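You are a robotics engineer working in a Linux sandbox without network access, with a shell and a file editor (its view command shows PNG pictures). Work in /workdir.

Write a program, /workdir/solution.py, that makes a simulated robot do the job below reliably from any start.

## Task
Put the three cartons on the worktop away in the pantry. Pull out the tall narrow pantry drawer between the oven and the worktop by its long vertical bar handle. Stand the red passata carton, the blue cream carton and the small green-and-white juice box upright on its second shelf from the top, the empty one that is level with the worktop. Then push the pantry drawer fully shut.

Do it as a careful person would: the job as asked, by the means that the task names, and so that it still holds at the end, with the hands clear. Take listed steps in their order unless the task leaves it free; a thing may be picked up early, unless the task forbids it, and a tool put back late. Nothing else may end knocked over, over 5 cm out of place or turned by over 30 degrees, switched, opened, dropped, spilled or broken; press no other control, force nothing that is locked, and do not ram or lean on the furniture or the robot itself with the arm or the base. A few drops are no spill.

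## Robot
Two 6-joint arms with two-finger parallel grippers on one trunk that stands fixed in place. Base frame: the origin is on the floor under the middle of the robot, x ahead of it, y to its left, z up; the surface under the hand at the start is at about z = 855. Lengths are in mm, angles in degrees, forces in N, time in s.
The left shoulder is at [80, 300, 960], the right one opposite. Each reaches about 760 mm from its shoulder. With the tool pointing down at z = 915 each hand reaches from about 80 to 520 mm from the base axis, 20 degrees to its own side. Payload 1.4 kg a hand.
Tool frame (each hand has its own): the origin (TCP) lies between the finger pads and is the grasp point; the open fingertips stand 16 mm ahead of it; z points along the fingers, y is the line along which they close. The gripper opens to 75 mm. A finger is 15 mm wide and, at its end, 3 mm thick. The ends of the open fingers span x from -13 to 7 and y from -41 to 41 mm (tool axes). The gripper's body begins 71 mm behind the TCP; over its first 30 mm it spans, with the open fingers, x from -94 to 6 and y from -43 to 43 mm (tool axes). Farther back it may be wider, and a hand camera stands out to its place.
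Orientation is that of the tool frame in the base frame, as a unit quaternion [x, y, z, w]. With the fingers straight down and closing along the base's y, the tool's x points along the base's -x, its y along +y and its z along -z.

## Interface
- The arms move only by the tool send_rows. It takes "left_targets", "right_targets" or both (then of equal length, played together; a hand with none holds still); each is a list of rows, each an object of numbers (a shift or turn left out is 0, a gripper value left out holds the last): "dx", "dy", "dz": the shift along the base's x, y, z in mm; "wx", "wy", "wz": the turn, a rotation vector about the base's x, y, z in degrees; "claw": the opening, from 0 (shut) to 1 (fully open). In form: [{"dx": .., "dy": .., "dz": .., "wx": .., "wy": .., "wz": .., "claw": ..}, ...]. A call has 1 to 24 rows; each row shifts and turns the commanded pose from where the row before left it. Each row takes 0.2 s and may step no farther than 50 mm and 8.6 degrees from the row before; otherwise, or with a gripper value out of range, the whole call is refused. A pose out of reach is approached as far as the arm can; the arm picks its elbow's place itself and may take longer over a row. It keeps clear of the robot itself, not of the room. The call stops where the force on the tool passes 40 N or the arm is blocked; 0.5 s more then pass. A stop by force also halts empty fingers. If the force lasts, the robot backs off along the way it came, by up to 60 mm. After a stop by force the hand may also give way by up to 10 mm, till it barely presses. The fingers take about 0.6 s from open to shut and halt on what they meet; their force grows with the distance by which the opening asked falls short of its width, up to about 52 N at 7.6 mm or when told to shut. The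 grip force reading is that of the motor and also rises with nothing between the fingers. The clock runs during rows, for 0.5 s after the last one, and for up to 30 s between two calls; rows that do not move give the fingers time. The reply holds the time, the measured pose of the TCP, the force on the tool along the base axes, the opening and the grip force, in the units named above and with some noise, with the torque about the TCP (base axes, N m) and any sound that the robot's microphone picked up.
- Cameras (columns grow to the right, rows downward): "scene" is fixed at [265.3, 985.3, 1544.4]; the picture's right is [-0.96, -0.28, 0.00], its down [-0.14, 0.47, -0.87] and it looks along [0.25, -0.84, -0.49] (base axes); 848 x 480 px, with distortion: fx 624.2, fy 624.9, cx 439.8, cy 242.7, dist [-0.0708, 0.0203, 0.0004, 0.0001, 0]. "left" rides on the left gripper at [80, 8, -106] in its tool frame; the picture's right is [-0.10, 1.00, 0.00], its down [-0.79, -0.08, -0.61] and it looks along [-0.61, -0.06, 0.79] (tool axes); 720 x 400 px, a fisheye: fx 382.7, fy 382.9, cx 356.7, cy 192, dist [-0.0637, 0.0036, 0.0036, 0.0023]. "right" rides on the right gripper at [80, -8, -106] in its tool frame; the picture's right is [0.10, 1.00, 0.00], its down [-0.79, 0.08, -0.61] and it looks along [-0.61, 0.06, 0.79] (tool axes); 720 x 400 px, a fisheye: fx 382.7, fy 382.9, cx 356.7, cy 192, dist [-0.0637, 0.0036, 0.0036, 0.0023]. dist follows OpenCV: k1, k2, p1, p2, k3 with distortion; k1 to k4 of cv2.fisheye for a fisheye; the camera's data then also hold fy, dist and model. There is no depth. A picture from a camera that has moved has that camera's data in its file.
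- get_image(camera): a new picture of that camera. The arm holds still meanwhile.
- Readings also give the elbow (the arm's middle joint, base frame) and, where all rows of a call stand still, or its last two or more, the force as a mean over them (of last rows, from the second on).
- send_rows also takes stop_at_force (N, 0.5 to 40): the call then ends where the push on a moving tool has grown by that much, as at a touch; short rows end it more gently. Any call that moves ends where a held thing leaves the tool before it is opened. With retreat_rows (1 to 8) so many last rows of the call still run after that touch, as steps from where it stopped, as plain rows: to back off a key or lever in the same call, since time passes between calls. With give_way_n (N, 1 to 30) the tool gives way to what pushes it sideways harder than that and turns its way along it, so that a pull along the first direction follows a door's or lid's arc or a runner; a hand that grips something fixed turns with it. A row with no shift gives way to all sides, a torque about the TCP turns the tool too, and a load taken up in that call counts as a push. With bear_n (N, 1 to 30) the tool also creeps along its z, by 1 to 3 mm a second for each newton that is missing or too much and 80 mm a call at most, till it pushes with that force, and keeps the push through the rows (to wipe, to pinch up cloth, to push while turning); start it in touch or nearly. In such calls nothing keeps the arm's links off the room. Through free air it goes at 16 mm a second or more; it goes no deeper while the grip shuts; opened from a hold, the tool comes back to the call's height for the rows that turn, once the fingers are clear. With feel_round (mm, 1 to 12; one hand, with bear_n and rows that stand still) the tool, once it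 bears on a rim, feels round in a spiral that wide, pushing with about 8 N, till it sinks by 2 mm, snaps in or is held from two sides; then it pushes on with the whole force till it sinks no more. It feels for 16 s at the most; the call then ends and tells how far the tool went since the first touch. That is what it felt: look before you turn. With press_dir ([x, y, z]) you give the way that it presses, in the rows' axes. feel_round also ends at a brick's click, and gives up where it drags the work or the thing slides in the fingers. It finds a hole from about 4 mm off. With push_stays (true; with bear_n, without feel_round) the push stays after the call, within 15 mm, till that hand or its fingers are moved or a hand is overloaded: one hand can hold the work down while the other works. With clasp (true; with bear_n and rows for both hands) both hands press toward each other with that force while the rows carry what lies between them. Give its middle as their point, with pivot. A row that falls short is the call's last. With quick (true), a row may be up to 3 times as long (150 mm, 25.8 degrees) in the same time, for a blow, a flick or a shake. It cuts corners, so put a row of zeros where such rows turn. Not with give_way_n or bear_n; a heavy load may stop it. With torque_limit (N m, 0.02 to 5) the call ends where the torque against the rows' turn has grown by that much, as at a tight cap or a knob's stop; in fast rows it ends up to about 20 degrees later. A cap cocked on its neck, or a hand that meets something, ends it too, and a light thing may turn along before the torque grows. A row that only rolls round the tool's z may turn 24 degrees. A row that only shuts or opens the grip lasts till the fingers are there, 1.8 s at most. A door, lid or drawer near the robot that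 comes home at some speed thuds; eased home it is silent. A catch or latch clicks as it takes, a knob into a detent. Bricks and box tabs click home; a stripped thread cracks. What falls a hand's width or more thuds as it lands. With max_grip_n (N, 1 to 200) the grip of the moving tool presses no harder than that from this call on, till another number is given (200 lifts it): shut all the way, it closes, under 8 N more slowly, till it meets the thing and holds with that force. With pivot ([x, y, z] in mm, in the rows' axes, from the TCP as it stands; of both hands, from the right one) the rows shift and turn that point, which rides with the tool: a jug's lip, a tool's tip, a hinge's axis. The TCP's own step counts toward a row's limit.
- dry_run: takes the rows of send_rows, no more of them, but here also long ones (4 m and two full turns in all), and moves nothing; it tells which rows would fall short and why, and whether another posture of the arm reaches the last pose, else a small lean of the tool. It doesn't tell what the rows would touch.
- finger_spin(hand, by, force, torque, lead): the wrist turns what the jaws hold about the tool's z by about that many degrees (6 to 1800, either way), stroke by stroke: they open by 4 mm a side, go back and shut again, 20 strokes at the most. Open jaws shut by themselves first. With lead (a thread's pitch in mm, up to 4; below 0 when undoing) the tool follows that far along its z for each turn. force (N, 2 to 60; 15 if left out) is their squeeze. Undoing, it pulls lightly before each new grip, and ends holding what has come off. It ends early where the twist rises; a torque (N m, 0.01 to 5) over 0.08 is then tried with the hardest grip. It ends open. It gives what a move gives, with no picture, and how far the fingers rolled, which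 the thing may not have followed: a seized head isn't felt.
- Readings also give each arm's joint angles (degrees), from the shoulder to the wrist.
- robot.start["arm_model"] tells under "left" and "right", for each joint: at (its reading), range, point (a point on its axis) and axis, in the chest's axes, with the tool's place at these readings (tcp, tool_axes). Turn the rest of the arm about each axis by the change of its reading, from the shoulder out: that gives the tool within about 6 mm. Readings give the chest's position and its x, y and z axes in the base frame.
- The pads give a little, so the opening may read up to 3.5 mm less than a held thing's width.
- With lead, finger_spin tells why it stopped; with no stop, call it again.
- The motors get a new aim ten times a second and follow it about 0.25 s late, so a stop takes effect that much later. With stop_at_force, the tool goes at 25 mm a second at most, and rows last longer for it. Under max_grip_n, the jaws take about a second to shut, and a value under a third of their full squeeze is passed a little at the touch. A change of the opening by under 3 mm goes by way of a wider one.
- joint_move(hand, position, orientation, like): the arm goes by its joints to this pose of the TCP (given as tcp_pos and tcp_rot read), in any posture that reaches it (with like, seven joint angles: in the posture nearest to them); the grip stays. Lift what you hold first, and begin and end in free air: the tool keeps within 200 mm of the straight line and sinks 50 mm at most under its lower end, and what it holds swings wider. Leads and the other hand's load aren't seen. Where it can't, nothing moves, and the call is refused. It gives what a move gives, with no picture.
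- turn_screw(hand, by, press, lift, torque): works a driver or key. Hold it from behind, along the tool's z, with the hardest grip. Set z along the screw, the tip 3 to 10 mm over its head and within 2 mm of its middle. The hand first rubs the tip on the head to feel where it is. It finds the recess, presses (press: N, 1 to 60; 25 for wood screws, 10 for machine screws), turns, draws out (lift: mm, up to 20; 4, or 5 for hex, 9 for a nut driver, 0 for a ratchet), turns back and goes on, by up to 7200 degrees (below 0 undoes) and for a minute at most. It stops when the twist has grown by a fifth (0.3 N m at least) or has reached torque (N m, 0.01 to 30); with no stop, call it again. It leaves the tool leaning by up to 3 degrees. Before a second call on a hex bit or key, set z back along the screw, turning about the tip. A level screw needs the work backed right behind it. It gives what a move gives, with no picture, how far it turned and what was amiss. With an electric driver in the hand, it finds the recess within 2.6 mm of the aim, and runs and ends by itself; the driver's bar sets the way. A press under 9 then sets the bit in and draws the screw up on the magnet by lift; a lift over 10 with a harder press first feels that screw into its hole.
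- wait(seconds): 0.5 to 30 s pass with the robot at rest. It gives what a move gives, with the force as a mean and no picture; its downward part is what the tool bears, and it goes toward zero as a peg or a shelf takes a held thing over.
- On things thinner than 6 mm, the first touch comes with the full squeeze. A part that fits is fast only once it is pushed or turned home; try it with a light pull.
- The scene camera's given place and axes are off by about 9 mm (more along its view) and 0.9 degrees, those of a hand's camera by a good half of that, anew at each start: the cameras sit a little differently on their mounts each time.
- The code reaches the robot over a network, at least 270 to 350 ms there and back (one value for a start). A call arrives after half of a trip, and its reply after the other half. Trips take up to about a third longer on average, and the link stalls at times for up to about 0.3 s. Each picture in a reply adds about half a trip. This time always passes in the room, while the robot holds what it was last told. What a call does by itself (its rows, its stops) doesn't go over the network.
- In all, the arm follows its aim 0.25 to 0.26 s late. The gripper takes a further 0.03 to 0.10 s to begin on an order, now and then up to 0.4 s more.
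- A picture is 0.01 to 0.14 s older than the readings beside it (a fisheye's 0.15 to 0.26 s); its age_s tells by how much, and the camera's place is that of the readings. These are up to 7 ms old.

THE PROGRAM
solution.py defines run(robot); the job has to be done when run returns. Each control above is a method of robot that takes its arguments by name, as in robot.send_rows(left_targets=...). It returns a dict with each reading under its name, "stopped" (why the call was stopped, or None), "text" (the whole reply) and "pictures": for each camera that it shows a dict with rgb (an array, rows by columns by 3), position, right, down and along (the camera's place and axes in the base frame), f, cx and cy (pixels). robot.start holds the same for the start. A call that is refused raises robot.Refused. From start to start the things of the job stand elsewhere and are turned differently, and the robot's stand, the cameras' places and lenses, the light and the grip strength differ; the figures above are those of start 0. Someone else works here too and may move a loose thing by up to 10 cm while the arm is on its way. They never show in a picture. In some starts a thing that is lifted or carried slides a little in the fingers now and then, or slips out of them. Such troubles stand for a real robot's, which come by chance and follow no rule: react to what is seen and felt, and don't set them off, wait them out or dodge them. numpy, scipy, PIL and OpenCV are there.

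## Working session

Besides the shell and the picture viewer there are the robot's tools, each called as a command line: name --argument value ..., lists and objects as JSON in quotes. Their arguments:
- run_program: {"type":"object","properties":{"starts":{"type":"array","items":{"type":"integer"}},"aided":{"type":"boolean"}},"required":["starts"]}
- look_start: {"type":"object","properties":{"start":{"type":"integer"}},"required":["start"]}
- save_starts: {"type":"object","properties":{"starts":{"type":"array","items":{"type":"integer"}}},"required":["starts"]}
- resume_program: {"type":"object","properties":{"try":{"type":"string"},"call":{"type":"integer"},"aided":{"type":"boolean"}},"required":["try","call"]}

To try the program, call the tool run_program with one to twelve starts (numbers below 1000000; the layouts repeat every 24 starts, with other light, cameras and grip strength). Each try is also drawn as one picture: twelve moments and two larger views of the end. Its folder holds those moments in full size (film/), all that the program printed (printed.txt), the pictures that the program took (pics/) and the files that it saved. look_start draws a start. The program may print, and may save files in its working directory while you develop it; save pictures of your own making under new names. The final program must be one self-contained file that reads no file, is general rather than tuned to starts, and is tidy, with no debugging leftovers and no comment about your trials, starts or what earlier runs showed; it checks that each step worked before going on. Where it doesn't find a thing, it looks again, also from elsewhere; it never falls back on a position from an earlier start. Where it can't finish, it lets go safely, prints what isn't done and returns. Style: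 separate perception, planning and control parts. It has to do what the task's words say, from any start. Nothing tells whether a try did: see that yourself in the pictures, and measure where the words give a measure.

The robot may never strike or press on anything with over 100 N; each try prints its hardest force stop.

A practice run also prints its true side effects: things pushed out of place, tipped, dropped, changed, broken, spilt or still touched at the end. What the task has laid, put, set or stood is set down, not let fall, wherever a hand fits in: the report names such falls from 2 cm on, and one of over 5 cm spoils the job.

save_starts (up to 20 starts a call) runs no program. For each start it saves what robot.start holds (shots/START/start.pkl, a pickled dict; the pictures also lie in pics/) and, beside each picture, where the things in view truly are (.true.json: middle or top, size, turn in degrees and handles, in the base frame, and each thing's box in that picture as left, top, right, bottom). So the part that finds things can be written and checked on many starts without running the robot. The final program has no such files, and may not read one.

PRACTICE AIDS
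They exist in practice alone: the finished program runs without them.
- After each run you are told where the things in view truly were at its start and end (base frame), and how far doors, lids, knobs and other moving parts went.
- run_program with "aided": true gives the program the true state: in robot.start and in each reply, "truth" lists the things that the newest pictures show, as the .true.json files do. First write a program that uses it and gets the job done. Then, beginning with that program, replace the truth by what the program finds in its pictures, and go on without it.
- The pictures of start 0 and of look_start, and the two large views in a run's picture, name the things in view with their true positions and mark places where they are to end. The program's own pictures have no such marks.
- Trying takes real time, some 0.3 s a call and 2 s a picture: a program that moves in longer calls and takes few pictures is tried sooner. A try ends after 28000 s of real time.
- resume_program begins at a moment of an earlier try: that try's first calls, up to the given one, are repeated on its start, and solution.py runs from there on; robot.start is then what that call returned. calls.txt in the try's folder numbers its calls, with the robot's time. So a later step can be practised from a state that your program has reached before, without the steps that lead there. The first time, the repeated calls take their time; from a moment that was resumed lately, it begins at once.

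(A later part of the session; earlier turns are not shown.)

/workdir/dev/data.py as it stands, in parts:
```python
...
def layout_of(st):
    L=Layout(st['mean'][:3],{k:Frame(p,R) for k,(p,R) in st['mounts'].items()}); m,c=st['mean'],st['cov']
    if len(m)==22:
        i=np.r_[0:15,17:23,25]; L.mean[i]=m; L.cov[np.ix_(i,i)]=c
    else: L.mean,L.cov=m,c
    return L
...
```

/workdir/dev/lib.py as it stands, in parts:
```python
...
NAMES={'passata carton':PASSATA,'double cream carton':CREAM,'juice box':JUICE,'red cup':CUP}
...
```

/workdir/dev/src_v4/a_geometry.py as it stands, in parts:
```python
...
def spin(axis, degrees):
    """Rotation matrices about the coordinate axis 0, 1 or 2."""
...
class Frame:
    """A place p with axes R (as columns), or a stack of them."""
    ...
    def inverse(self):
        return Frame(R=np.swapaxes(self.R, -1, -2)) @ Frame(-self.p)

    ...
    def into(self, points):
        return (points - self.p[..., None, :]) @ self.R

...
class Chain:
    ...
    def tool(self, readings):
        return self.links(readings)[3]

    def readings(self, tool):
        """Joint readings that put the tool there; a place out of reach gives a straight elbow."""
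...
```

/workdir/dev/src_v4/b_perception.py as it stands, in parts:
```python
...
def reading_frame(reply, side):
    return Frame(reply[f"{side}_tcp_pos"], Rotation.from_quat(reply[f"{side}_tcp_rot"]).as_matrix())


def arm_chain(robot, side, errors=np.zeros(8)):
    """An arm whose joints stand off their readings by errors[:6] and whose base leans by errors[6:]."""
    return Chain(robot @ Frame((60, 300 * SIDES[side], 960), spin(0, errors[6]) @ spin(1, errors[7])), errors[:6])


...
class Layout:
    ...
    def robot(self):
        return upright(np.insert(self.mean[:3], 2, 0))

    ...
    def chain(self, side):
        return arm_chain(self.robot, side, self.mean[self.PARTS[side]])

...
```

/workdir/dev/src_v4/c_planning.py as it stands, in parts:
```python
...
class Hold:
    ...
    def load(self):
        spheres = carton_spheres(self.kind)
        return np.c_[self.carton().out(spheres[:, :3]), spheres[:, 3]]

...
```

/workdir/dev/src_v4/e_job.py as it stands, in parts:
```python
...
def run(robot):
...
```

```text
  < take_bar cpu 1.9 Move(9.8 left None)
  > slide_drawer left [..]
    #169 t570 l n16 at [ 252.7   -0.4 1010.  -175.     0. ] err [ 4.8  2.1 -0. ] rot 0.7 F [ 6.4  5.2 -0.4] w 13.8 55.2 
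    #170 t574 l n16 at [  43.8    0.  1010.  -180.    -0. ] err [3.  2.3 0.9] rot 1.8 F [ 9.4  8.1 -0.9] w 13.7 54.8 
    #171 t579 l n20 at [  -5.    0. 1010. -180.   -0.] err [-2.4 -0.8  2.5] rot 1.6 F [ 6.2  6.9 -0.1] w 13.8 54.8 
  > push_home left
    #172 t581 l n4 at [  -9.    0. 1010. -180.   -0.] err [-2.   0.1  2.2] rot 0.7 F [11.9 12.  -0.3] w 13.8 54.7  heard=click
    #173 t582 l n5 at [ -13.    0. 1010. -180.   -0.] err [0.4 0.1 2.4] rot 0.3 F [10.3  9.6 -0.1] w 13.8 54.9 
  < push_home cpu 0.0 True
  > leave_bar left
    #174 t584 l n2 at [ -13.    0. 1010. -180.   -0.] err [ 0.3 -0.9  1.5] rot 0.2 F [4.6 3.4 0.1] w 45.7 0.1 
    #175 t587 l n12 at [  52.    0. 1010. -180.   -0.] err [-0.9 -1.  -4.9] rot 0.6 F [-5.3 -5.1 -0.1] w 45.7 0.0 
      #176 get_image {'camera': 'left'} TRUTH {op: -0.0; juice: [-300.5   54.4  850.    70.     0. ]; passata: [-399.5   41.7  850.    68.     0. ]; cream: [-159.1   71.4  850.   -90.     0. ]}
      layout [ 392.8  686.5 -136.7] [ 2.1  0.8  0.4  3.6  1.5  3.1  0.6 -0.9] op 2.0
      #177 get_image {'camera': 'scene'} TRUTH {op: -0.0; juice: [-300.5   54.4  850.    70.     0. ]; passata: [-399.5   41.7  850.    68.     0. ]; cream: [-159.1   71.4  850.   -90.     0. ]}
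      layout [ 392.8  686.5 -136.7] [ 7.1  1.4 -5.3 -0.4 -1.  -1.2] op 1.5
< shut_pantry cpu 2.7 True
> stand_back
  #178 t594 l n21 at [ 673.2  151.4 1120.   -66.7   40. ] err [2.3 3.1 0.2] rot 0.3 F [-3.1  1.1 -4.8] w 45.7 0.1 
< stand_back cpu 0.1 True
> not_done
< not_done cpu 0.0 ()
The three cartons are put away and the pantry is shut.
CPU 224.89134521

start 102: the program ran to its end; ended at 687 s after 215 calls; force stops 0; side effects: none; picture: runs/012_start102/film.png
truly, at the start (base frame, mm): narrow pantry drawer middle [919.0, 60.0, 745.0], slid to 0.0 (shut 0.0, open 440.0); juice box middle [465.0, -375.0, 914.0], turned -106.0 degrees; passata carton middle [585.0, -189.0, 921.0], turned 56.0 degrees; double cream carton middle [595.0, -346.0, 921.0], turned 108.0 degrees; lid middle [465.0, -375.0, 971.0], turned -106.0 degrees; lid middle [595.0, -346.0, 986.0], turned 108.0 degrees; lid middle [585.0, -189.0, 986.0], turned 56.0 degrees; top drawer middle [549.0, -453.0, 723.0], slid to 0.0 (shut 0.0, open 430.0)
truly, at the end (base frame, mm): narrow pantry drawer middle [919.0, 60.0, 745.0], slid to -0.0 (shut 0.0, open 440.0)
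truly, parts that move: narrow pantry drawer slides from 0 (shut) to 440 (open) mm: 0 at the start, 0 to 414.5 on the way, -0 at the end; top drawer slides from 0 (shut) to 430 (open) mm: 0 at the start, 0 to 0 on the way, 0 at the end
50.   68.    0. ]; passata: [223.4  48.1 850.   80.    0. ]; cream: [118.1  53.  850.   71.    0. ]}
      layout [ 402.1  701.6 -134.4] [-0.2  0.5 -0.3 -2.7  1.3  2.5  0.3 -0.9] op 413.3
    #201 t649 l n3 at [ 467.7   25.4 1010.  -155.    -0. ] err [-0.3  2.   2.5] rot 1.1 F [ 0.3 -3.5 -3.6] w 46.6 0.1 
    #202 t651 l n8 at [ 408.8   -2.1 1010.  -155.    -0. ] err [-0.6  0.8  1.9] rot 0.7 F [1.1 3.  0. ] w 46.6 0.1 
    #203 t653 l n2 at [ 408.8   -2.1 1010.  -155.    -0. ] err [-1.1  0.5  0.4] rot 0.2 F [0.3 3.  0. ] w 14.2 56.8 
  < take_bar cpu 1.7 Move(10.8 left None)
  > slide_drawer left [..]
    #204 t657 l n16 at [ 244.2   -0.4 1010.  -175.     0. ] err [5.7 0.8 0.6] rot 0.1 F [ 7.5 11.3  0.5] w 13.8 57.5 
    #205 t661 l n16 at [  43.6   -0.4 1010.  -175.     0. ] err [4.1 1.3 2.7] rot 1.4 F [9.7 8.9 0.8] w 13.7 56.6 
    #206 t665 l n14 at [  17.    -0.5 1010.  -174.     0. ] err [5.4 0.5 3.8] rot 2.4 F [7.5 4.5 0.1] w 13.7 56.5 
    #207 t668 l n14 at [  -4.8   -1.3 1010.  -165.    -0. ] err [-2.4 -2.2  3.9] rot 0.7 F [0.2 1.2 0.9] w 13.9 56.8 
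  > push_home left
    #208 t670 l n5 at [  -8.8   -1.3 1010.  -165.    -0. ] err [-2.1 -1.2  3.7] rot 0.7 F [7.2 5.4 0.1] w 13.9 57.1 
    #209 t672 l n5 at [ -12.8   -1.3 1010.  -165.    -0. ] err [-0.8 -1.7  3.7] rot 0.6 F [10.   8.3  0.2] w 13.9 57.2  heard=click
    #210 t674 l n5 at [ -16.8   -1.3 1010.  -165.    -0. ] err [ 2.3 -2.3  3.9] rot 0.3 F [13.3 10.3 -0.2] w 13.9 56.9 
  < push_home cpu 0.0 True
  > leave_bar left
    #211 t676 l n2 at [ -16.8   -1.3 1010.  -165.    -0. ] err [ 2.4 -3.2  3.9] rot 0.1 F [9.7 7.7 0.8] w 45.9 0.0 
    #212 t680 l n16 at [  46.    15.5 1010.  -165.    -0. ] err [-0.9 -1.5 -1.8] rot 0.2 F [-7.4 -6.4 -0.9] w 45.9 0.1 
      #213 get_image {'camera': 'left'} TRUTH {op: -0.0; juice: [-401.6   53.7  850.    68.     0. ]; passata: [-190.9   48.1  850.    80.     0. ]; cream: [-296.3   53.   850.    71.     0. ]}
      layout [ 401.9  701.5 -134.5] [-0.1  0.7 -0.2 -2.5  1.5  2.5  0.3 -0.9] op 1.6
      #214 get_image {'camera': 'scene'} TRUTH {op: -0.0; passata: [-190.9   48.1  850.    80.     0. ]}
      layout [ 401.9  701.5 -134.5] [-15.   -7.2  -5.9  -1.6   0.5  -1. ] op 1.6
< shut_pantry cpu 2.4 True
> stand_back
  #215 t687 l n21 at [ 703.2  177.7 1120.   -64.5   40. ] err [-1.2 -1.3  2.6] rot 0.6 F [-2.5  1.6 -4.4] w 45.9 0.0 
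< stand_back cpu 0.0 True
> not_done
< not_done cpu 0.0 ()
The three cartons are put away and the pantry is shut.
CPU 237.393904373

start 108: the program ran to its end; ended at 421 s after 126 calls; force stops 0; side effects: none; picture: runs/012_start108/film.png
truly, at the start (base frame, mm): narrow pantry drawer middle [637.0, -223.0, 745.0], slid to 0.0 (shut 0.0, open 440.0); juice box middle [472.0, -622.0, 914.0], turned 151.0 degrees; passata carton middle [407.0, -515.0, 921.0], turned 117.0 degrees; double cream carton middle [597.0, -516.0, 921.0], turned 41.0 degrees; lid middle [407.0, -515.0, 986.0], turned 117.0 degrees; lid middle [472.0, -622.0, 971.0], turned 151.0 degrees; lid middle [597.0, -516.0, 986.0], turned 41.0 degrees; top drawer middle [266.0, -736.0, 723.0], slid to 0.0 (shut 0.0, open 430.0)
truly, at the end (base frame, mm): narrow pantry drawer middle [637.0, -223.0, 745.0], slid to -0.0 (shut 0.0, open 440.0); top drawer middle [266.0, -736.0, 723.0], slid to 0.0 (shut 0.0, open 430.0)
truly, parts that move: narrow pantry drawer slides from 0 (shut) to 440 (open) mm: 0 at the start, 0 to 327.2 on the way, -0 at the end; top drawer slides from 0 (shut) to 430 (open) mm: 0 at the start, 0 to 0 on the way, 0 at the end; oven temperature dial turns from 0 (shut) to 260 (open) degrees: 0 at the start, 0 to 0 on the way, 0 at the end
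.6 -1.7] rot 0.6 F [ 1.5  0.2 -2.2] w 75.1 0.0 
    #113 t391 l n16 at [ 385.1   -5.1 1092.5 -185.    12. ] err [ 0.3 -0.1 -0.6] rot 0.2 F [ 3.  -2.3  3. ] w 45.8 0.1 
    #114 t393 l n2 at [ 385.1   -5.1 1092.5 -185.    12. ] err [ 0.4 -0.  -0.6] rot 0.2 F [ 1.4  0.  -0.1] w 45.8 0.0 
      #115 get_image {'camera': 'left'} TRUTH {op: 327.2; juice: [101.8  80.6 850.   89.    0. ]; passata: [ 26.9  66.5 850.   89.    0. ]; cream: [179.6  80.6 850.   89.    0. ]}
      layout [ 391.   291.8 -133.9] [-0.9 -0.1 -0.1  0.2 -0.1  2.7 -0.1 -0.2] op 326.3
    #116 t395 l n3 at [ 384.8   -5.1 1092.5 -185.    12. ] err [-0.2 -0.2  0.2] rot 0.2 F [ 2.  -1.7 -0.9] w 45.8 0.1 
    #117 t399 l n15 at [ 321.5    0.4 1079.  -185.    12. ] err [ 1.3  0.9 -0.5] rot 0.1 F [ 2.5 -1.   1.7] w 45.8 0.0 
    #118 t400 l n2 at [ 321.5    0.4 1079.  -185.    12. ] err [ 0.6 -0.9 -1.6] rot 0.4 F [1.6 1.4 1.3] w 14.2 52.9 
  < take_bar cpu 1.5 Move(8.1 left None)
  > slide_drawer left [..]
    #119 t406 l n23 at [  43.5    0.  1079.  -180.    12. ] err [ 2.7 -1.3  2. ] rot 0.7 F [ 6.6 -0.9 -1.7] w 14.1 53.3 
    #120 t409 l n14 at [  -4.9    0.  1079.  -180.    12. ] err [ 0.8 -1.6  2.7] rot 0.9 F [ 5.7  0.  -0.7] w 14.1 53.2  heard=click
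  > push_home left
    #121 t411 l n4 at [  -8.9    0.  1079.  -180.    12. ] err [ 3.8 -1.4  2.6] rot 0.8 F [11.  -0.5 -0.6] w 14.1 53.1 
  < push_home cpu 0.0 True
  > leave_bar left
    #122 t412 l n2 at [  -8.9    0.  1079.  -180.    12. ] err [ 1.6  0.5 -2.7] rot 0.7 F [ 5.4 -0.7 -1.7] w 46.2 0.0 
    #123 t415 l n8 at [  54.7    0.  1092.5 -180.    12. ] err [-2.   0.6 -1.3] rot 0.2 F [-3.7 -0.4  0.5] w 46.2 0.0 
      #124 get_image {'camera': 'left'} TRUTH {op: -0.0; juice: [-225.6   79.9  850.    89.     0. ]; passata: [-300.5   65.8  850.    89.     0. ]; cream: [-147.8   79.9  850.    89.     0. ]}
      layout [ 391.1  292.  -133.8] [-1.3  0.   0.1  0.1 -0.1  2.3 -0.1 -0.2] op 1.9
      #125 get_image {'camera': 'scene'} TRUTH {op: -0.0; juice: [-225.6   79.9  850.    89.     0. ]; passata: [-300.5   65.8  850.    89.     0. ]; cream: [-147.8   79.9  850.    89.     0. ]}
      layout [ 391.1  291.9 -133.8] [-19.3   4.3 -24.1  -1.6   2.1  -0.2] op 1.1
< shut_pantry cpu 2.2 True
> stand_back
  #126 t421 l n17 at [ 545.9 -258.4 1120.   -93.8   40. ] err [-2.  -1.5  0.9] rot 0.5 F [ 0.4  2.7 -5.7] w 46.2 0.0 
< stand_back cpu 0.1 True
> not_done
< not_done cpu 0.0 ()
The three cartons are put away and the pantry is shut.
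CPU 156.089774553
```

```bash
cd /workdir; grep -n "> approach\|^Trouble\|> take \|> shelve\|> set_aside\|> release\|> resume" runs/012_start95/printed.txt | cut -c1-120; grep -c . runs/012_start95/printed.txt; grep -n "Trouble" runs/012_*/printed.txt | cut -c1-160 | grep -v "! "
```

```text
69:  > approach Move(11.6 right [juice box t90 p21 h80 b8])
85:  > take Move(3.8 right [juice box t90 p21 h80 b8])
95:  > shelve right
114:      > release right 850.0
125:  > approach Move(12.9 right [passata carton t0 p15 h95 b18])
140:  > take Move(6.0 right [passata carton t0 p15 h95 b18])
150:  > shelve right
167:      > release right 850.0
178:  > approach Move(40.2 right [cream carton t105 p-4 h129 b7])
193:  > take Move(22.4 right [cream carton t105 p-4 h129 b7])
210:  > set_aside right ([..],[..])
222:      > release right 855.0
233:  > approach Move(6.7 right [cream carton t90 p8 h84 b0])
248:  > take Move(0.5 right [cream carton t90 p8 h84 b0])
258:  > shelve right
263:Trouble: the right arm stopped: what it held has slipped.
265:  > resume right
266:    > release right 855.0
369
runs/012_start91/printed.txt:306:Trouble: the right hand is held up by something.
runs/012_start95/printed.txt:263:Trouble: the right arm stopped: what it held has slipped.
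```

```bash
cd /workdir && sed -n '233,300p' runs/012_start95/printed.txt | grep -v "layout \[" | sed 's/  */ /g; s/\[ /[/g; s/\. / /g; s/ carton//g; s/juice: \[[^]]*\];//; s/passata: \[[^]]*\];//' | cut -c1-200
```

```text
 > approach Move(6.7 right [cream t90 p8 h84 b0])
 < replanned cpu 0.0 Move(0.4 right [cream t90 p8 h84 b0])
 > watch right [..] [-103.4 298.5 1048.7 -164.9 23 ] 280
 #115 t354 r n12 at [12.6 367 943.1 -159.9 34.3] err [-1.3 -1.5 2.4] rot 0.2 F [-0.9 4.8 0 ] w 49.2 0.1 
 #116 t355 r n2 at [12.6 367 943.1 -159.9 34.3] err [-0.7 -0.8 2.1] rot 0.5 F [-0.3 2.8 -0.9] w 75.0 0.2 
 #117 get_image {'camera': 'right'} TRUTH {op: 417.9;   cream: [-173.2 280.7 855 -80 0 ]}
 < note_things cpu 0.8 {cream: [-173 281.1 855 99.5] m0.56 s1.00 o0.70; cup: [-499.7 462.8 855 -1.9] m0.96 s0.98 o0.00}
 < replanned cpu 0.0 Move(0.5 right [cream t90 p8 h84 b0])
 #118 t359 r n8 at [-103.9 293.8 948.7 -168.9 8 ] err [-0.6 -1.2 -0.4] rot 0.4 F [2 5.4 1.3] w 75.0 0.2 
 #119 get_image {'camera': 'right'} TRUTH {op: 417.9;   cream: [-173.2 280.7 855 -80 0 ]; red: [-495 461 855 0 0.]}
 < note_things cpu 0.9 {cream: [-170.7 281.1 855 100.7] m0.75 s0.70 o0.83; cup: [-501.9 465.6 855 -1.1] m0.97 s0.85 o0.00}
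 < replanned cpu 0.0 Move(0.5 right [cream t90 p8 h84 b0])
 < approach cpu 2.7 Move(0.5 right [cream t90 p8 h84 b0])
 > take Move(0.5 right [cream t90 p8 h84 b0])
 #120 t364 r n9 at [-171.7 280.7 939 -168.9 8 ] err [-1.1 -1.2 0.9] rot 0.7 F [2.7 6.8 0.6] w 75.0 0.1 
 #121 t365 r n2 at [-171.7 280.7 939 -168.9 8 ] err [-1.4 -1.6 0.5] rot 0.4 F [1.5 3.3 1.6] w 54.3 54.4 
 #122 get_image {'camera': 'right'} TRUTH {op: 417.9;   cream: [-173.9 278.6 855 -79 1 ]; red: [-495 461 855 0 0.]}
 #123 t368 r n6 at [-171.7 280.6 938.5 -168.9 8 ] err [-1.5 -1.9 1.8] rot 0.4 F [1.8 4.1 0.3] w 54.3 54.0 
 #124 t371 r n10 at [-169.5 284 974 -168.9 8 ] err [-0.4 -2.5 1.3] rot 0.3 F [0.2 0.6 -3.1] w 54.3 53.6 
 #125 get_image {'camera': 'right'} TRUTH {op: 417.9;   cream: [-171.8 282.1 890 -79 1 ]; red: [-495 461 855 0 0.]}
 < hold False [cream t90 p8 h84 b-2]
 > shelve right
 #126 t380 r n21 at [60 199.3 1010.6 -90 -4 ] err [0.2 1.2 14.5] rot 2.4 F [-0.2 -0.6 -0.4] w 0.0 41.6 stopped in row 21 (right hand): the held thing left the tool; the commanded pose is now the measu
 #127 wait {'seconds': 0.5} TRUTH {op: 417.9;   cream: [-26.9 359.2 -1 -70 91 ]}
 ! shelve Blocked('the right arm stopped: what it held has slipped')
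! move_cartons Blocked('the right arm stopped: what it held has slipped')
Trouble: the right arm stopped: what it held has slipped.
> move_cartons
 > resume right
 > release right 855.0
 #128 t383 r n2 at [60.2 200 1024.9 -89.8 -6.3] err [0.1 0 0.1] rot 0.0 F [0.3 0.3 0.5] w 74.9 0.1 
 #129 t386 r n10 at [60 269.6 1017.3 -89.8 -6.3] err [1.5 -1.1 -2.6] rot 0.4 F [-0.6 -4.7 -1.1] w 74.9 0.0 
 #130 get_image {'camera': 'right'} TRUTH {op: 417.9;   cream: [-26.9 359.2 -1 -70 91 ]}
 > locate
 > look_for cream
 > watch right [..]
 #131 t392 r n18 at [335.7 369.7 1059.9 -87.2 57.1] err [0.5 0.4 -1.4] rot 0.3 F [-4 8.8 -6.6] w 74.9 0.0 
 #132 get_image {'camera': 'right'} TRUTH {op: 417.9;   cream: [-26.9 359.2 -1 -70 91 ]}
 < note_things cpu 0.1 {}
 #133 get_image {'camera': 'scene'} TRUTH {op: 417.9;   cream: [-26.9 359.2 -1 -70 91 ]}
 < note_things cpu 0.4 {cup: [-495 461.4 855 0.6] m0.91 s1.00 o0.00}
 > watch right [..]
 #134 t398 r n14 at [96.8 672.4 1080.1 -134.9 47.5] err [1.9 -1.2 0.6] rot 0.2 F [2.1 -1 2.4] w 74.9 0.0 
 #135 t402 r n14 at [-59.5 876.7 1094.8 -166.4 41.3] err [1.8 1.4 0.4] rot 0.2 F [1 1.2 -0.5] w 74.9 0.0 
 #136 get_image {'camera': 'right'} TRUTH {op: 417.9; juice: [161.2 91.9 850 0 0 ]}
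 < note_things cpu 0.4 {cup: [-497.7 461.6 855 0.2] m0.91 s1.00 o0.00}
 #137 get_image {'camera': 'scene'} TRUTH {op: 417.9;  passata: [257.4 80.6 850 -89 0 ]}
 < note_things cpu 0.4 {cup: [-494.6 461.6 855 2.7] m0.91 s1.00 o0.00}
 > watch right [..]
 #138 t406 r n6 at [-166.4 851.2 1060 -149.4 34.6] err [1.3 0.6 -0.1] rot 0.1 F [4.9 -3.1 -3.8] w 74.9 0.1 
 #139 get_image {'camera': 'right'} TRUTH {op: 417.9;  passata: [257.4 80.6 850 -89 0 ]}
 < note_things cpu 0.3 {cup: [-497 461.8 855 1.7] m0.95 s0.97 o0.00}
 #140 get_image {'camera': 'scene'} TRUTH {op: 417.9;  passata: [257.4 80.6 850 -89 0 ]}
 < note_things cpu 0.4 {cup: [-495.6 461.4 855 1.7] m0.91 s1.00 o0.00}
 > watch left [..]
 #141 t412 r n10 at [-84.8 932.5 1120 -204 40 ] err [-0.2 2.2 -0.5] rot 0.2 F [-0.2 -1.6 -3.8] w 74.9 0.1 
 #142 t416 l n14 at [437.1 245.3 1046 -125.6 27.4] err [0.5 0.2 -1.7] rot 0.6 F [0.7 0.3 2.4] w 46.1 0.1 
```

```bash
cd /workdir && ls runs/012_start95 runs/012_start95/film; grep -n "^12[4-8]" runs/012_start95/calls.txt | cut -c1-300; python3 - <<'EOF'
import pickle
L=pickle.load(open('runs/012_start95/log.pkl','rb'))
print(L[126]['reply']['text'][-900:]); print({k:v for k,v in L[126]['reply'].items() if k in('stopped','heard')}); print(L[127]['reply'].get('heard'))
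for r in L[126]['kw']['right_targets']: print([round(r[k],1) for k in('dx','dy','dz','wx','wy','wz')])
EOF
```

```text
runs/012_start95:
calls.txt
film
film.png
log.pkl
pics
printed.txt
solution.py

runs/012_start95/film:
00_0s.png
01_41s.png
02_67s.png
03_97s.png
04_136s.png
05_166s.png
06_212s.png
07_256s.png
08_339s.png
09_403s.png
10_434s.png
11_501s.png
124:124 371.1 s send_rows
125:125 371.5 s get_image
126:126 379.6 s send_rows
127:127 381.0 s wait
128:128 382.6 s send_rows
7, 1116.4]
left_tcp_rot: [-0.523, 0.746, 0.26, 0.32]
left_contact_force: [-0.4, -1.8, -1.1]
left_wrist_torque: [0.02, -0.03, -0.04]
left_grip_width: 46.1
left_finger_force: 0.0
left_joint angles: [-69.6, -23.3, 0.0, 102.2, 52.5, 93.5, -1.0]
left_elbow: [30.4, 219.0, 1202.8]
right_tcp_pos: [583.4, 40.1, 1035.4]
right_tcp_rot: [-0.265, 0.596, 0.266, 0.71]
right_contact_force: [0.6, 0.3, -0.4]
right_wrist_torque: [0.01, 0.0, 0.02]
right_grip_width: 0.0
right_finger_force: 41.6
right_joint angles: [29.1, 34.7, 0.0, 101.2, -54.7, 74.9, -1.1]
right_elbow: [209.4, -216.6, 1176.1]
right joints allow a turn about the tool's z of: [110.0, -110.0]
chest position: [0.1, 0.1, 960.1]
chest axes: [[1.0, 0.0, 0.0], [0.0, 1.0, 0.0], [0.0, 0.0, 1.0]]
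head pan, tilt: [11.2, 31.2]
heard: thud, thud, thud
stopped in row 21 (right hand): the held thing left the tool; the commanded pose is now the measured one
{'stopped': 'stopped in row 21 (right hand): the held thing left the tool; the commanded pose is now the measured one', 'heard': 'thud, thud, thud'}
None
[-3.3, 4.6, -4.4, -0.2, 0.1, 1.7]
[-3.7, 7.6, 1.6, -0.3, -0.5, 2.8]
[-5.6, 11.5, 2.4, -0.5, -0.7, 4.1]
[-5.5, 11.5, 2.4, -0.5, -0.7, 4.1]
[-5.5, 11.5, 2.5, -0.4, -0.8, 4.1]
[-5.5, 11.5, 2.5, -0.4, -0.8, 4.1]
[-5.5, 11.5, 2.5, -0.4, -0.8, 4.1]
[-5.5, 11.5, 2.5, -0.3, -0.8, 4.1]
[-5.5, 11.5, 2.5, -0.3, -0.8, 4.1]
[-5.4, 11.5, 2.5, -0.3, -0.8, 4.1]
[-5.4, 11.5, 2.4, -0.2, -0.8, 4.1]
[-5.4, 11.6, 2.4, -0.2, -0.8, 4.1]
[-5.4, 11.6, 2.3, -0.1, -0.8, 4.1]
[-5.4, 11.6, 2.3, -0.1, -0.8, 4.1]
[-5.4, 11.6, 2.2, -0.1, -0.8, 4.1]
[-5.2, 12.0, -1.2, 0.0, -0.4, 4.2]
[-2.5, 13.5, -1.5, 0.2, -0.5, 4.2]
[-5.3, 11.7, 2.4, 0.1, -0.8, 4.1]
[-5.5, 11.7, 1.8, 0.1, -0.7, 4.1]
[-3.6, 7.8, 1.1, 0.1, -0.4, 2.8]
[-1.8, 3.9, 0.5, 0.0, -0.2, 1.4]
```

View /workdir/runs/012_start95/film.png

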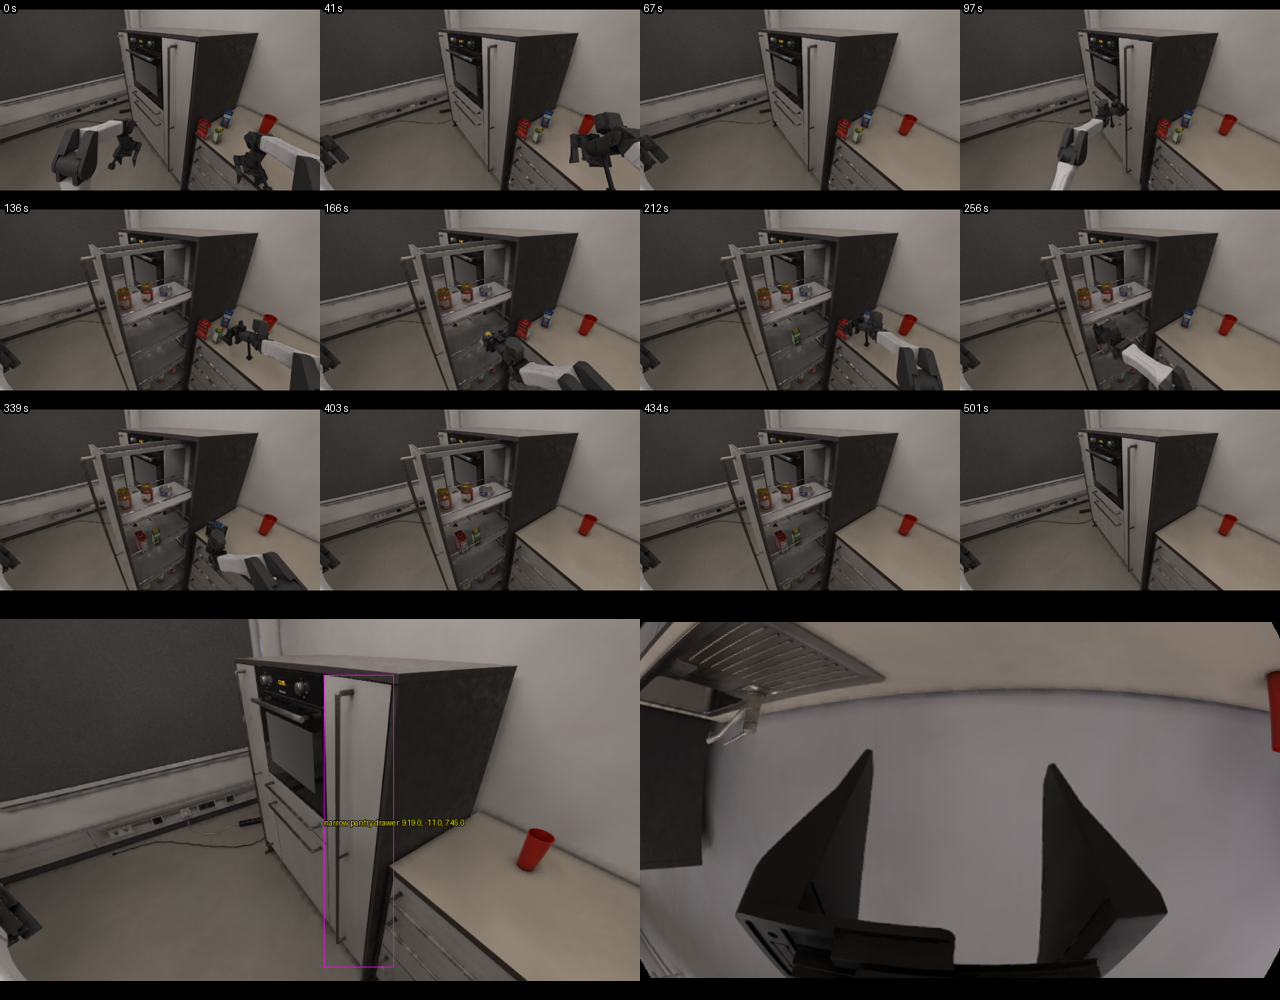

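```bash
cd /workdir && cat > dev/t_slides.py <<'EOF'
# per hold: true slide of the carton in the hand at each picture (from truth and readings)
from data import *
from multiprocessing import Pool
def one(run):
    L=pickle.load(open(f'runs/{run}/log.pkl','rb')); out=[]; ep=None; read=L[0]['reply']; eps=[]
    for n,e in enumerate(L):
        r=e['reply']
        if 'left_tcp_pos' in r: read=r
        held=(e['state'] or {}).get('held') or {}
        if not held: ep=None; continue
        side,h=next(iter(held.items()))
        t=[t for t in r.get('truth') or [] if t['name'] in NAMES and NAMES[t['name']].name==h[0]]
        if not t: continue
        lay=layout_of(e['state']); c=lay.chain(side); tool=lay.robot.inverse()@c.tool(arm_chain(Frame(),side).readings(reading_frame(read,side)))
        loc=tool.into(np.array([t[0]['centre']],float))[0]; R=spin(1,90+h[2]); loc=R@loc
        if ep is None: ep=dict(h=h,loc=loc,l=[],t=read['time_s'],n=n); eps.append(ep)
        else: ep['l'].append((e['stack'][1][:3],loc-ep['loc'],read['time_s']-ep['t'],t[0]['tilt']))
    s=f'{run[-8:]:>8}: '
    for ep in eps:
        h=ep['h']; big=max([abs(x[1][2]) for x in ep['l']],default=0)>5
        s+=f" {h[0][:3]}{h[3]:.0f}" + ('['+' '.join(f'{a}@{t:.0f}s:{d[2]:.0f}/{d[0]:.0f}' for a,d,t,ti in ep['l'])+']' if big else '')
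    return s
if __name__=='__main__':
    with Pool(2) as p: print('\n'.join(p.map(one,sys.argv[1:])))
EOF
python3 dev/t_slides.py $(ls runs | grep "^00[789]_\|^012_")
```

```text
7_start3:  cre95 jui80[tak@3s:-2/-0 tak@3s:-2/-0 del@7s:-0/-2 del@11s:-5/-5 del@12s:-5/-4 del@13s:-6/-5 del@13s:-6/-5 del@15s:-5/-5 del@20s:-7/-3 del@24s:-8/-2 del@25s:-8/-2 del@26s:-8/-2 del@26s:-8/-2 del@29s:-6/-1 del@31s:-4/0] pas132[tak@2s:-1/-0 tak@2s:-1/-0 del@6s:-2/5 del@8s:-1/5 del@9s:-1/5 del@10s:-2/3 del@10s:-2/3 del@14s:-1/6 del@15s:-21/2] pas84[tak@2s:-2/-0 tak@2s:-2/-0 del@8s:-3/-1 del@9s:-3/0 del@10s:-3/-0 del@12s:-3/-1 del@12s:-3/-1 del@14s:-2/2 del@17s:-3/1 del@21s:-4/2 del@24s:-5/2 del@26s:-5/3 del@27s:-4/3 del@27s:-4/3 del@30s:0/3 del@31s:-13/-2]
7_start8:  jui69[tak@3s:1/1 tak@3s:2/1 del@8s:-0/13 del@13s:-8/15 del@14s:-8/16 del@14s:-8/16 del@16s:-6/14 del@20s:-5/14 del@22s:-3/14 del@24s:-2/14 del@24s:-2/14 del@27s:-5/14 del@28s:-7/16] cre84 pas73[tak@2s:-1/2 tak@2s:-1/2 del@7s:-20/19 del@10s:-22/21 del@12s:-22/21 del@13s:-23/21 del@14s:-23/21 del@14s:-23/21 del@16s:-24/20 del@21s:-26/18 del@23s:-26/17 del@24s:-25/17 del@26s:-25/18 del@27s:-25/18 del@27s:-25/18 del@30s:-25/18 del@32s:-18/23]
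8_start0:  jui69 jui80[tak@2s:-2/-0 tak@3s:-1/-0 tak@3s:-1/-0 del@10s:13/-7 del@10s:13/-6 del@12s:6/-5 del@13s:6/-4 del@14s:6/-4 del@19s:4/-5 del@24s:-1/-4 del@24s:-1/-4 del@28s:-3/-7 del@30s:-3/-7 del@32s:-3/-7 del@34s:-4/-7 del@35s:-4/-8] cre84 cre84[tak@2s:-1/0 tak@3s:-1/-0 tak@3s:-1/-0 del@10s:10/-4 del@10s:10/-4 del@13s:5/-3 del@14s:5/-2 del@17s:4/-2 del@21s:1/-2 del@21s:1/-2 del@24s:2/-4 del@26s:3/-3 del@28s:2/-3 del@30s:2/-3]
8_start1:  cre95[tak@2s:0/0 tak@2s:0/0 del@9s:4/-7 del@15s:8/-8 del@15s:8/-8 del@18s:8/-8 del@19s:7/-8 del@24s:7/-8 del@24s:7/-8 del@28s:6/-9 del@30s:6/-9 del@32s:7/-9 del@34s:6/-9 del@35s:6/-7] pas95 jui69[tak@2s:0/1 tak@3s:-0/1 tak@3s:-0/1 del@10s:9/-10 del@15s:12/-14 del@15s:12/-14 del@18s:12/-14 del@19s:11/-14 del@23s:11/-15 del@26s:10/-16 del@26s:10/-16 del@29s:9/-15 del@31s:8/-16 del@33s:8/-15 del@34s:9/-15 del@36s:9/-16 del@38s:9/-15 del@40s:9/-15 del@41s:8/-14] pas84[tak@2s:-0/0 tak@2s:-0/0 del@21s:-3/10 del@25s:-7/19 del@25s:-7/19 del@30s:-4/20 del@32s:-3/20 del@34s:-3/20 del@35s:-5/17] pas84[tak@2s:-1/0 tak@3s:-1/1 tak@3s:-0/1 del@11s:10/-8 del@16s:17/-13 del@16s:16/-14 del@19s:14/-15 del@20s:14/-15 del@22s:15/-15 del@23s:15/-15 del@27s:12/-17 del@32s:10/-17 del@32s:10/-17 del@37s:2/-22 del@39s:3/-21 del@40s:3/-21 del@42s:4/-21 del@44s:3/-21]
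_start10:  jui69 cre63 pas73
_start12:  pas63[tak@2s:-1/1 tak@3s:-0/2 tak@3s:-0/2 del@9s:1/7 del@13s:0/3 del@13s:0/3 del@28s:-1/5 del@32s:-5/10 del@34s:-5/11 del@34s:-5/11 del@38s:-2/10 del@40s:-1/10 del@42s:-2/11 del@43s:-2/11 del@45s:-2/11 del@47s:-1/11 del@49s:-2/11 del@51s:-19/5] jui80 cre63[tak@2s:-0/-0 tak@3s:1/1 tak@5s:0/1 tak@6s:1/0 tak@6s:1/0 del@12s:-1/-3 del@17s:-1/-10 del@17s:-1/-10 del@20s:-0/-9 del@26s:1/-9 del@26s:1/-9 del@30s:-5/-9 del@32s:-6/-9 del@34s:-6/-9 del@36s:-6/-10 del@37s:-5/-14] pas63
_start23:  jui80[tak@2s:-1/-0 tak@3s:-1/0 tak@5s:-0/0 tak@5s:-0/0 del@11s:-2/-8 del@11s:-2/-8 del@14s:-2/-8 del@15s:-1/-8 del@21s:-7/-9 del@26s:-7/-7 del@26s:-7/-7 del@30s:-1/-7 del@32s:-1/-8 del@34s:-1/-8 del@36s:-1/-8 del@37s:-2/-7] pas95[tak@2s:-3/0 tak@3s:-2/0 tak@3s:-2/0 del@10s:-3/-12 del@10s:-3/-12 del@12s:-3/-13 del@14s:-2/-12 del@15s:-3/-13 del@20s:-5/-13 del@24s:-5/-12 del@29s:-6/-10 del@29s:-6/-10 del@33s:-5/-9 del@35s:-2/-8 del@37s:-1/-8 del@39s:-2/-9 del@40s:-7/-17] cre129
8_start4:  jui69[tak@2s:-18/-1 tak@2s:-17/-1 del@7s:-55/10 del@8s:-55/10 del@10s:-55/10 del@11s:-55/9 del@11s:-55/9 del@15s:-53/3 del@17s:-52/3 del@20s:-54/4 del@21s:-55/5 del@23s:-55/5 del@25s:-56/-3] jui69[tak@2s:-2/-0 tak@3s:-2/-1 tak@3s:-2/-1 del@9s:5/-6 del@9s:5/-6 del@12s:1/-6 del@13s:1/-6 del@14s:1/-6 del@16s:1/-5 del@20s:1/-6 del@23s:1/-5 del@23s:1/-5 del@27s:2/-4 del@29s:3/-4 del@31s:3/-4 del@33s:3/-4 del@34s:2/-1] cre84[tak@2s:-1/-0 tak@2s:-1/-0 del@7s:-5/-8 del@8s:-5/-8 del@10s:-4/-7 del@10s:-4/-7 del@14s:-6/-5 del@16s:-6/-5 del@18s:-5/-5 del@20s:-5/-5 del@22s:-5/-6 del@23s:-5/-5] cre84[tak@2s:-1/0 tak@3s:-2/0 tak@3s:-2/0 del@10s:1/-6 del@10s:1/-6 del@13s:-3/-4 del@15s:-4/-4 del@18s:-11/-5 del@22s:-10/-4 del@22s:-10/-4 del@26s:-10/-1 del@28s:-9/-1 del@30s:-10/-2 del@32s:-6/-0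] pas84 pas73[tak@2s:-2/-0 tak@3s:-2/-0 tak@3s:-2/-0 del@8s:4/-1 del@12s:-1/-4 del@12s:-1/-4 del@16s:-4/-5 del@16s:-4/-5 del@19s:-7/-5 del@20s:-7/-6 del@24s:-8/-8 del@28s:-8/-7 del@28s:-8/-7 del@32s:-5/-5 del@34s:-4/-3 del@36s:-4/-3 del@38s:-4/-3 del@40s:-4/-4 del@41s:-5/-6]
_start24:  jui69 jui80[tak@3s:1/0 tak@5s:0/0 tak@6s:1/-1 tak@6s:1/-1 she@14s:11/-6 she@14s:10/-4 she@17s:3/-5 she@19s:3/-5 she@24s:-1/-7 she@29s:-5/-7 she@29s:-5/-7 she@33s:3/-4 she@36s:3/-2 she@38s:2/-3] cre84 cre84[tak@3s:0/1 tak@5s:-0/1 tak@6s:-1/2 tak@8s:-0/1 tak@8s:-0/1 she@15s:6/-1 she@15s:6/-1 she@20s:3/2 she@21s:2/1 she@22s:3/2 she@26s:2/1 she@30s:-1/1 she@30s:-1/1 she@34s:2/0 she@36s:1/0 she@38s:1/1] pas132 pas84[tak@3s:0/-0 tak@5s:-1/0 tak@7s:-1/0 tak@7s:-1/0 she@14s:4/-6 she@18s:7/-6 she@18s:7/-6 she@22s:3/-6 she@26s:1/-6 she@30s:-3/-7 she@30s:-3/-7 she@35s:1/-4 she@37s:2/-4 she@39s:1/-4]
_start26:  pas84 pas73[tak@3s:-0/-1 tak@5s:-2/-1 tak@7s:1/-0 tak@8s:1/-0 res@8s:1/-0 res@8s:1/-0 res@17s:1/1 res@19s:4/1 res@20s:5/1 res@22s:4/1] pas73 jui69 jui69[tak@3s:1/1 tak@5s:1/1 tak@6s:1/1 tak@8s:1/1 tak@8s:1/1 she@15s:3/-7 she@15s:3/-7 she@19s:1/-5 she@20s:1/-4 she@22s:1/-4 she@25s:0/-3 she@29s:2/-2 she@29s:2/-2 she@35s:-5/-8 she@37s:-4/-7 she@39s:-6/-7 she@41s:-7/-7] cre84 cre73
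_start29:  pas73 jui80[tak@3s:1/1 tak@5s:1/0 tak@6s:1/0 tak@6s:1/0 she@13s:-3/4 she@17s:-4/5 she@21s:-5/6 she@21s:-5/6 she@25s:-7/5 she@25s:-7/5 she@28s:-7/5 she@34s:-10/4 she@34s:-10/4 she@39s:-8/7 she@41s:-7/7 she@42s:-8/7 she@44s:-9/7] cre95
_start30:  jui69 jui80[tak@3s:2/1 tak@5s:2/-0 tak@5s:2/-0 she@12s:9/-3 she@12s:9/-3 she@16s:1/-3 she@21s:-1/-5 she@26s:-5/-5 she@26s:-5/-5 she@30s:1/-2 she@32s:3/-1 she@34s:2/-1] cre84[tak@3s:-0/-1 tak@5s:-36/2 tak@6s:-36/3 tak@6s:-36/3 set@11s:-36/2 set@12s:-36/3 set@14s:-35/3 set@15s:-35/4 set@15s:-35/4 set@20s:-36/3 set@22s:-35/4 set@24s:-36/4] cre84 cre84[tak@3s:-0/1 tak@5s:-1/3 tak@6s:-1/2 tak@6s:-1/2 she@15s:5/1 she@15s:5/1 she@19s:0/1 she@20s:0/1 she@24s:-3/1 she@28s:-6/-0 she@28s:-7/-0 she@33s:-2/2 she@35s:-2/2 she@37s:-3/2] pas84 pas84[tak@3s:1/0 tak@5s:-0/-1 tak@6s:-1/-0 tak@6s:-1/-0 she@12s:6/-3 she@16s:3/-2 she@16s:3/-2 she@20s:-2/-2 she@20s:-2/-2 she@24s:-2/-1 she@25s:-2/-2 she@27s:-2/-2 she@28s:-2/-2 she@32s:-3/-3 she@36s:-8/-3 she@36s:-8/-3 she@40s:-2/-1 she@42s:-2/-0 she@44s:-2/-0]
_start31:  jui80[tak@3s:-0/2 tak@5s:-0/1 tak@5s:-0/1 she@12s:-1/1 she@16s:-7/-1 she@16s:-7/-1 she@20s:-6/8 she@25s:-8/3 she@31s:-9/1 she@31s:-9/1 she@35s:-6/2 she@37s:-6/3 she@39s:-6/2 she@41s:-7/2] cre95[tak@3s:0/-1 tak@5s:1/0 tak@5s:1/0 she@12s:4/0 she@15s:-2/-4 she@15s:-2/-4 she@19s:-5/-7 she@20s:-4/-7 she@26s:-7/-13 she@31s:-9/-11 she@31s:-9/-11 she@36s:-7/-11 she@38s:-6/-11 she@40s:-6/-10 she@42s:-7/-11] pas95[tak@3s:3/1 tak@5s:3/0 tak@6s:3/1 tak@6s:3/1 she@13s:4/0 she@13s:4/0 she@18s:2/-2 she@22s:-2/-5 she@27s:-4/-8 she@27s:-4/-8 she@31s:5/-8 she@33s:6/-8 she@35s:7/-7 she@37s:6/-7]
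_start33:  jui80 cre84 pas95 pas84
_start35:  cre95 pas84 jui69
_start37:  cre84[tak@3s:-0/1 tak@5s:-0/-0 tak@5s:-0/-0 she@11s:-5/9 she@14s:-9/5 she@14s:-8/5 she@18s:-8/6 she@19s:-8/6 she@24s:-5/6 she@28s:-0/6 she@28s:-0/6 she@34s:-2/8 she@36s:-1/9 she@38s:-1/9] jui80[tak@3s:-1/1 tak@5s:-1/-1 tak@5s:-1/-1 she@12s:-4/-1 she@16s:-8/-9 she@16s:-8/-9 she@20s:-6/-9 she@24s:-5/-10 she@29s:-2/-8 she@29s:-2/-8 she@34s:-2/-6 she@36s:-1/-6 she@38s:-2/-6] pas84[tak@3s:-1/3 tak@5s:-2/1 tak@5s:-2/1 she@12s:-6/20 she@17s:-8/18 she@17s:-8/18 she@21s:-6/20 she@24s:-6/20 she@28s:-3/21 she@28s:-3/21 she@33s:-3/21 she@35s:-1/23 she@37s:-2/22]
_start38:  jui80 cre63 pas63
_start39:  cre84 cre84[tak@3s:-0/1 tak@5s:-2/-0 tak@6s:-1/0 tak@7s:-1/-0 tak@8s:-1/1 tak@8s:-1/1 she@16s:1/-3 she@16s:1/-3 she@20s:-3/-1 she@21s:-4/-1 she@25s:-4/-1 she@29s:-4/-0 she@29s:-4/-0 she@35s:-6/-2 she@37s:-5/-2 she@38s:-7/-3 she@40s:-7/-2] pas84 pas84 jui69 jui69[tak@3s:0/-0 tak@5s:-0/-1 tak@5s:-0/-1 she@10s:2/-0 she@14s:1/-2 she@14s:1/-2 she@18s:-1/-2 she@19s:-1/-1 she@25s:-1/-1 she@25s:-1/-1 she@30s:-5/-2 she@32s:-5/-2 she@33s:-5/-1 she@35s:-6/-1]
_start40:  jui69[tak@3s:0/1 tak@5s:-0/0 tak@5s:-0/0 she@13s:2/8 she@18s:5/8 she@23s:-2/7 she@23s:-3/7 she@27s:-5/9 she@27s:-5/9 she@31s:-5/7 she@36s:-10/7 she@36s:-10/7 she@41s:-12/8 she@43s:-12/8 she@44s:-12/9 she@46s:-12/8] cre95[tak@3s:2/0 tak@5s:1/-0 tak@7s:1/-0 tak@7s:1/-0 she@14s:4/2 she@19s:3/5 she@23s:-4/7 she@23s:-4/7 she@28s:-7/8 she@28s:-7/8 she@32s:-6/7 she@36s:-7/6 she@41s:-7/6 she@41s:-7/6 she@47s:-6/10 she@49s:-6/9 she@51s:-6/9 she@53s:-6/10] pas135 pas73[tak@3s:-0/-0 tak@5s:0/-0 tak@5s:0/-0 she@12s:1/9 she@16s:-1/10 she@21s:-6/11 she@21s:-6/12 she@26s:-7/13 she@26s:-7/13 she@29s:-6/12 she@34s:-7/13 she@38s:-15/13 she@38s:-15/13 she@42s:-12/15 she@44s:-11/16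 she@47s:-12/15]
_start47:  jui80 pas95 cre129 cre84
start102:  jui69 jui80[tak@3s:1/0 tak@6s:0/0 tak@7s:0/1 tak@7s:0/1 she@15s:9/-3 she@15s:9/-3 she@19s:3/2 she@19s:3/2 she@23s:2/3 she@24s:3/3 she@30s:0/2 she@35s:-3/2 she@35s:-3/2 she@39s:3/-3 she@42s:3/-2 she@43s:4/-2 she@45s:3/-3] cre84 cre84[tak@3s:1/0 tak@6s:0/1 tak@7s:-0/1 tak@7s:-0/0 she@16s:8/-4 she@16s:8/-4 she@20s:4/-0 she@21s:4/-0 she@25s:3/0 she@29s:1/0 she@29s:1/0 she@34s:2/-2 she@37s:3/-1 she@38s:3/-1 she@40s:3/-1] pas84 pas84[tak@3s:-0/-0 tak@6s:-1/0 tak@6s:-1/0 she@12s:6/-2 she@16s:8/-0 she@16s:8/-0 she@20s:3/-0 she@21s:3/-1 she@25s:2/-1 she@29s:-1/-0 she@29s:-1/-0 she@34s:1/0 she@36s:2/1 she@38s:2/1]
start108:  pas63 jui69 cre63
_start89:  jui80[tak@3s:2/0 tak@6s:1/2 tak@7s:2/1 tak@7s:2/1 she@13s:7/2 she@17s:7/6 she@17s:7/6 she@21s:1/10 she@21s:1/10 she@24s:1/10 she@29s:-6/6 she@34s:-7/8 she@34s:-7/8 she@41s:-2/12 she@45s:-1/12 she@47s:-0/12 she@48s:-1/12 she@50s:-1/12] pas84[tak@3s:2/-0 tak@6s:-1/1 tak@7s:-0/0 tak@8s:-0/1 tak@10s:-1/1 tak@10s:0/1 she@17s:7/6 she@17s:7/6 she@22s:2/8 she@23s:2/8 she@24s:2/8 she@28s:1/8 she@32s:0/8 she@32s:0/8 she@37s:3/6 she@39s:5/6 she@41s:5/6] cre84 cre84[tak@3s:1/0 tak@6s:0/0 tak@6s:0/0 she@12s:1/3 she@16s:1/6 she@16s:2/6 she@20s:-4/7 she@20s:-4/7 she@24s:-4/7 she@28s:-5/6 she@31s:-6/6 she@31s:-6/6 she@36s:-2/8 she@38s:-2/8 she@40s:-1/9 she@42s:-2/9]
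_start90:  jui69 cre63 pas63[tak@3s:-0/-0 tak@6s:-1/2 tak@6s:-1/2 she@14s:-3/2 she@14s:-3/2 she@18s:-6/0 she@18s:-7/0 she@22s:-6/1 she@23s:-6/0 she@27s:-7/1 she@30s:-7/1 she@30s:-7/1 she@35s:-5/1 she@37s:-4/2 she@39s:-4/1]
_start91:  jui69 jui80 pas84 pas84 cre95 cre84 cre73
_start92:  pas84 jui80[tak@3s:-1/0 tak@6s:-2/0 tak@6s:-2/0 she@12s:-4/-3 she@12s:-4/-3 she@17s:-5/-4 she@22s:-6/-4 she@28s:-4/-2 she@28s:-4/-2 she@32s:-2/-1 she@35s:-1/-1 she@37s:-1/-1] cre95[tak@3s:-1/0 tak@6s:-2/-0 tak@6s:-1/0 she@11s:-4/4 she@15s:-5/1 she@15s:-5/1 she@19s:-5/1 she@20s:-5/1 she@26s:-6/2 she@31s:-5/3 she@31s:-5/3 she@37s:-3/3 she@39s:-1/4 she@41s:-2/4]
_start93:  jui80[tak@3s:-0/0 tak@6s:-0/1 tak@6s:-0/1 she@12s:-0/-5 she@15s:-3/-10 she@15s:-3/-10 she@19s:-2/-9 she@20s:-3/-9 she@25s:-5/-11 she@29s:-8/-9 she@29s:-8/-9 she@34s:-5/-8 she@36s:-3/-8 she@37s:-4/-8 she@39s:-5/-8] cre95 pas73[tak@3s:2/-0 tak@6s:1/1 tak@7s:1/2 tak@7s:1/2 she@13s:3/-4 she@16s:6/-16 she@16s:6/-16 she@20s:2/-15 she@21s:2/-15 she@22s:2/-14 she@23s:2/-14 she@27s:2/-14 she@31s:1/-13 she@31s:1/-13 she@35s:3/-13 she@37s:4/-12 she@39s:4/-12 she@41s:4/-12]
_start94:  jui69 cre73 pas63
_start95:  jui80[tak@3s:1/1 tak@6s:-1/1 tak@6s:-1/1 she@13s:-7/-8 she@13s:-7/-8 she@18s:-7/-9 she@18s:-7/-9 she@22s:-6/-8 she@28s:-7/-9 she@33s:-8/-6 she@33s:-8/-6 she@37s:-6/-7 she@39s:-5/-6 she@42s:-4/-7] pas95[tak@3s:-0/2 tak@6s:-33/-6 tak@6s:-33/-5 she@13s:-32/-21 she@13s:-32/-21 she@18s:-32/-20 she@19s:-32/-20 she@24s:-33/-20 she@28s:-35/-20 she@32s:-35/-18 she@32s:-35/-18 she@38s:-33/-17 she@40s:-30/-16 she@42s:-31/-17] cre129 cre84[tak@3s:0/-0 tak@6s:-2/1 tak@6s:-1/1 she@14s:-912/-389 she@16s:-912/-389]
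_start96:  jui69 jui80[tak@3s:2/0 tak@6s:-0/0 tak@7s:1/1 tak@8s:1/-0 tak@10s:1/1 tak@10s:1/1 she@17s:9/-6 she@17s:9/-6 she@21s:6/-2 she@22s:7/-2 she@24s:7/-2 she@25s:6/-2 she@30s:4/-3 she@35s:-0/-4 she@35s:-0/-4 she@39s:2/-6 she@41s:3/-5 she@43s:3/-5 she@45s:3/-6] cre84 cre84[tak@3s:0/1 tak@6s:-1/1 tak@7s:0/0 tak@8s:0/1 tak@8s:0/1 she@16s:6/-3 she@16s:6/-3 she@21s:4/-1 she@22s:4/-1 she@23s:4/-2 she@25s:4/-2 she@28s:4/-1 she@32s:1/-1 she@32s:1/-1 she@38s:1/0 she@40s:1/0 she@42s:1/0 she@44s:1/0] pas132 pas84[tak@3s:3/1 tak@6s:2/2 tak@7s:2/1 tak@7s:2/1 she@14s:8/-3 she@18s:10/-5 she@18s:10/-5 she@22s:4/-5 she@26s:3/-4 she@30s:-0/-5 she@30s:-0/-5 she@35s:4/-2 she@37s:5/-2 she@38s:5/-1 she@40s:5/-2]
_start97:  cre84 pas95 jui80 pas84 pas95[tak@3s:-0/0 tak@6s:-1/1 tak@6s:-1/1 she@14s:-1/-11 she@20s:3/-17 she@20s:3/-17 she@24s:-2/-18 she@29s:-5/-21 she@34s:-7/-21 she@34s:-7/-21 she@38s:-3/-20 she@41s:-2/-20 she@43s:-2/-20]
_start98:  pas84 jui69 jui69 cre84 cre73[tak@3s:-1/0 tak@6s:-1/0 tak@6s:-1/0 she@12s:2/-1 she@16s:-3/-10 she@16s:-3/-10 she@21s:-6/-12 she@21s:-6/-12 she@26s:-7/-12 she@29s:-8/-12 she@33s:-7/-11 she@33s:-7/-11 she@38s:-5/-8 she@40s:-4/-9 she@42s:-5/-9]
```

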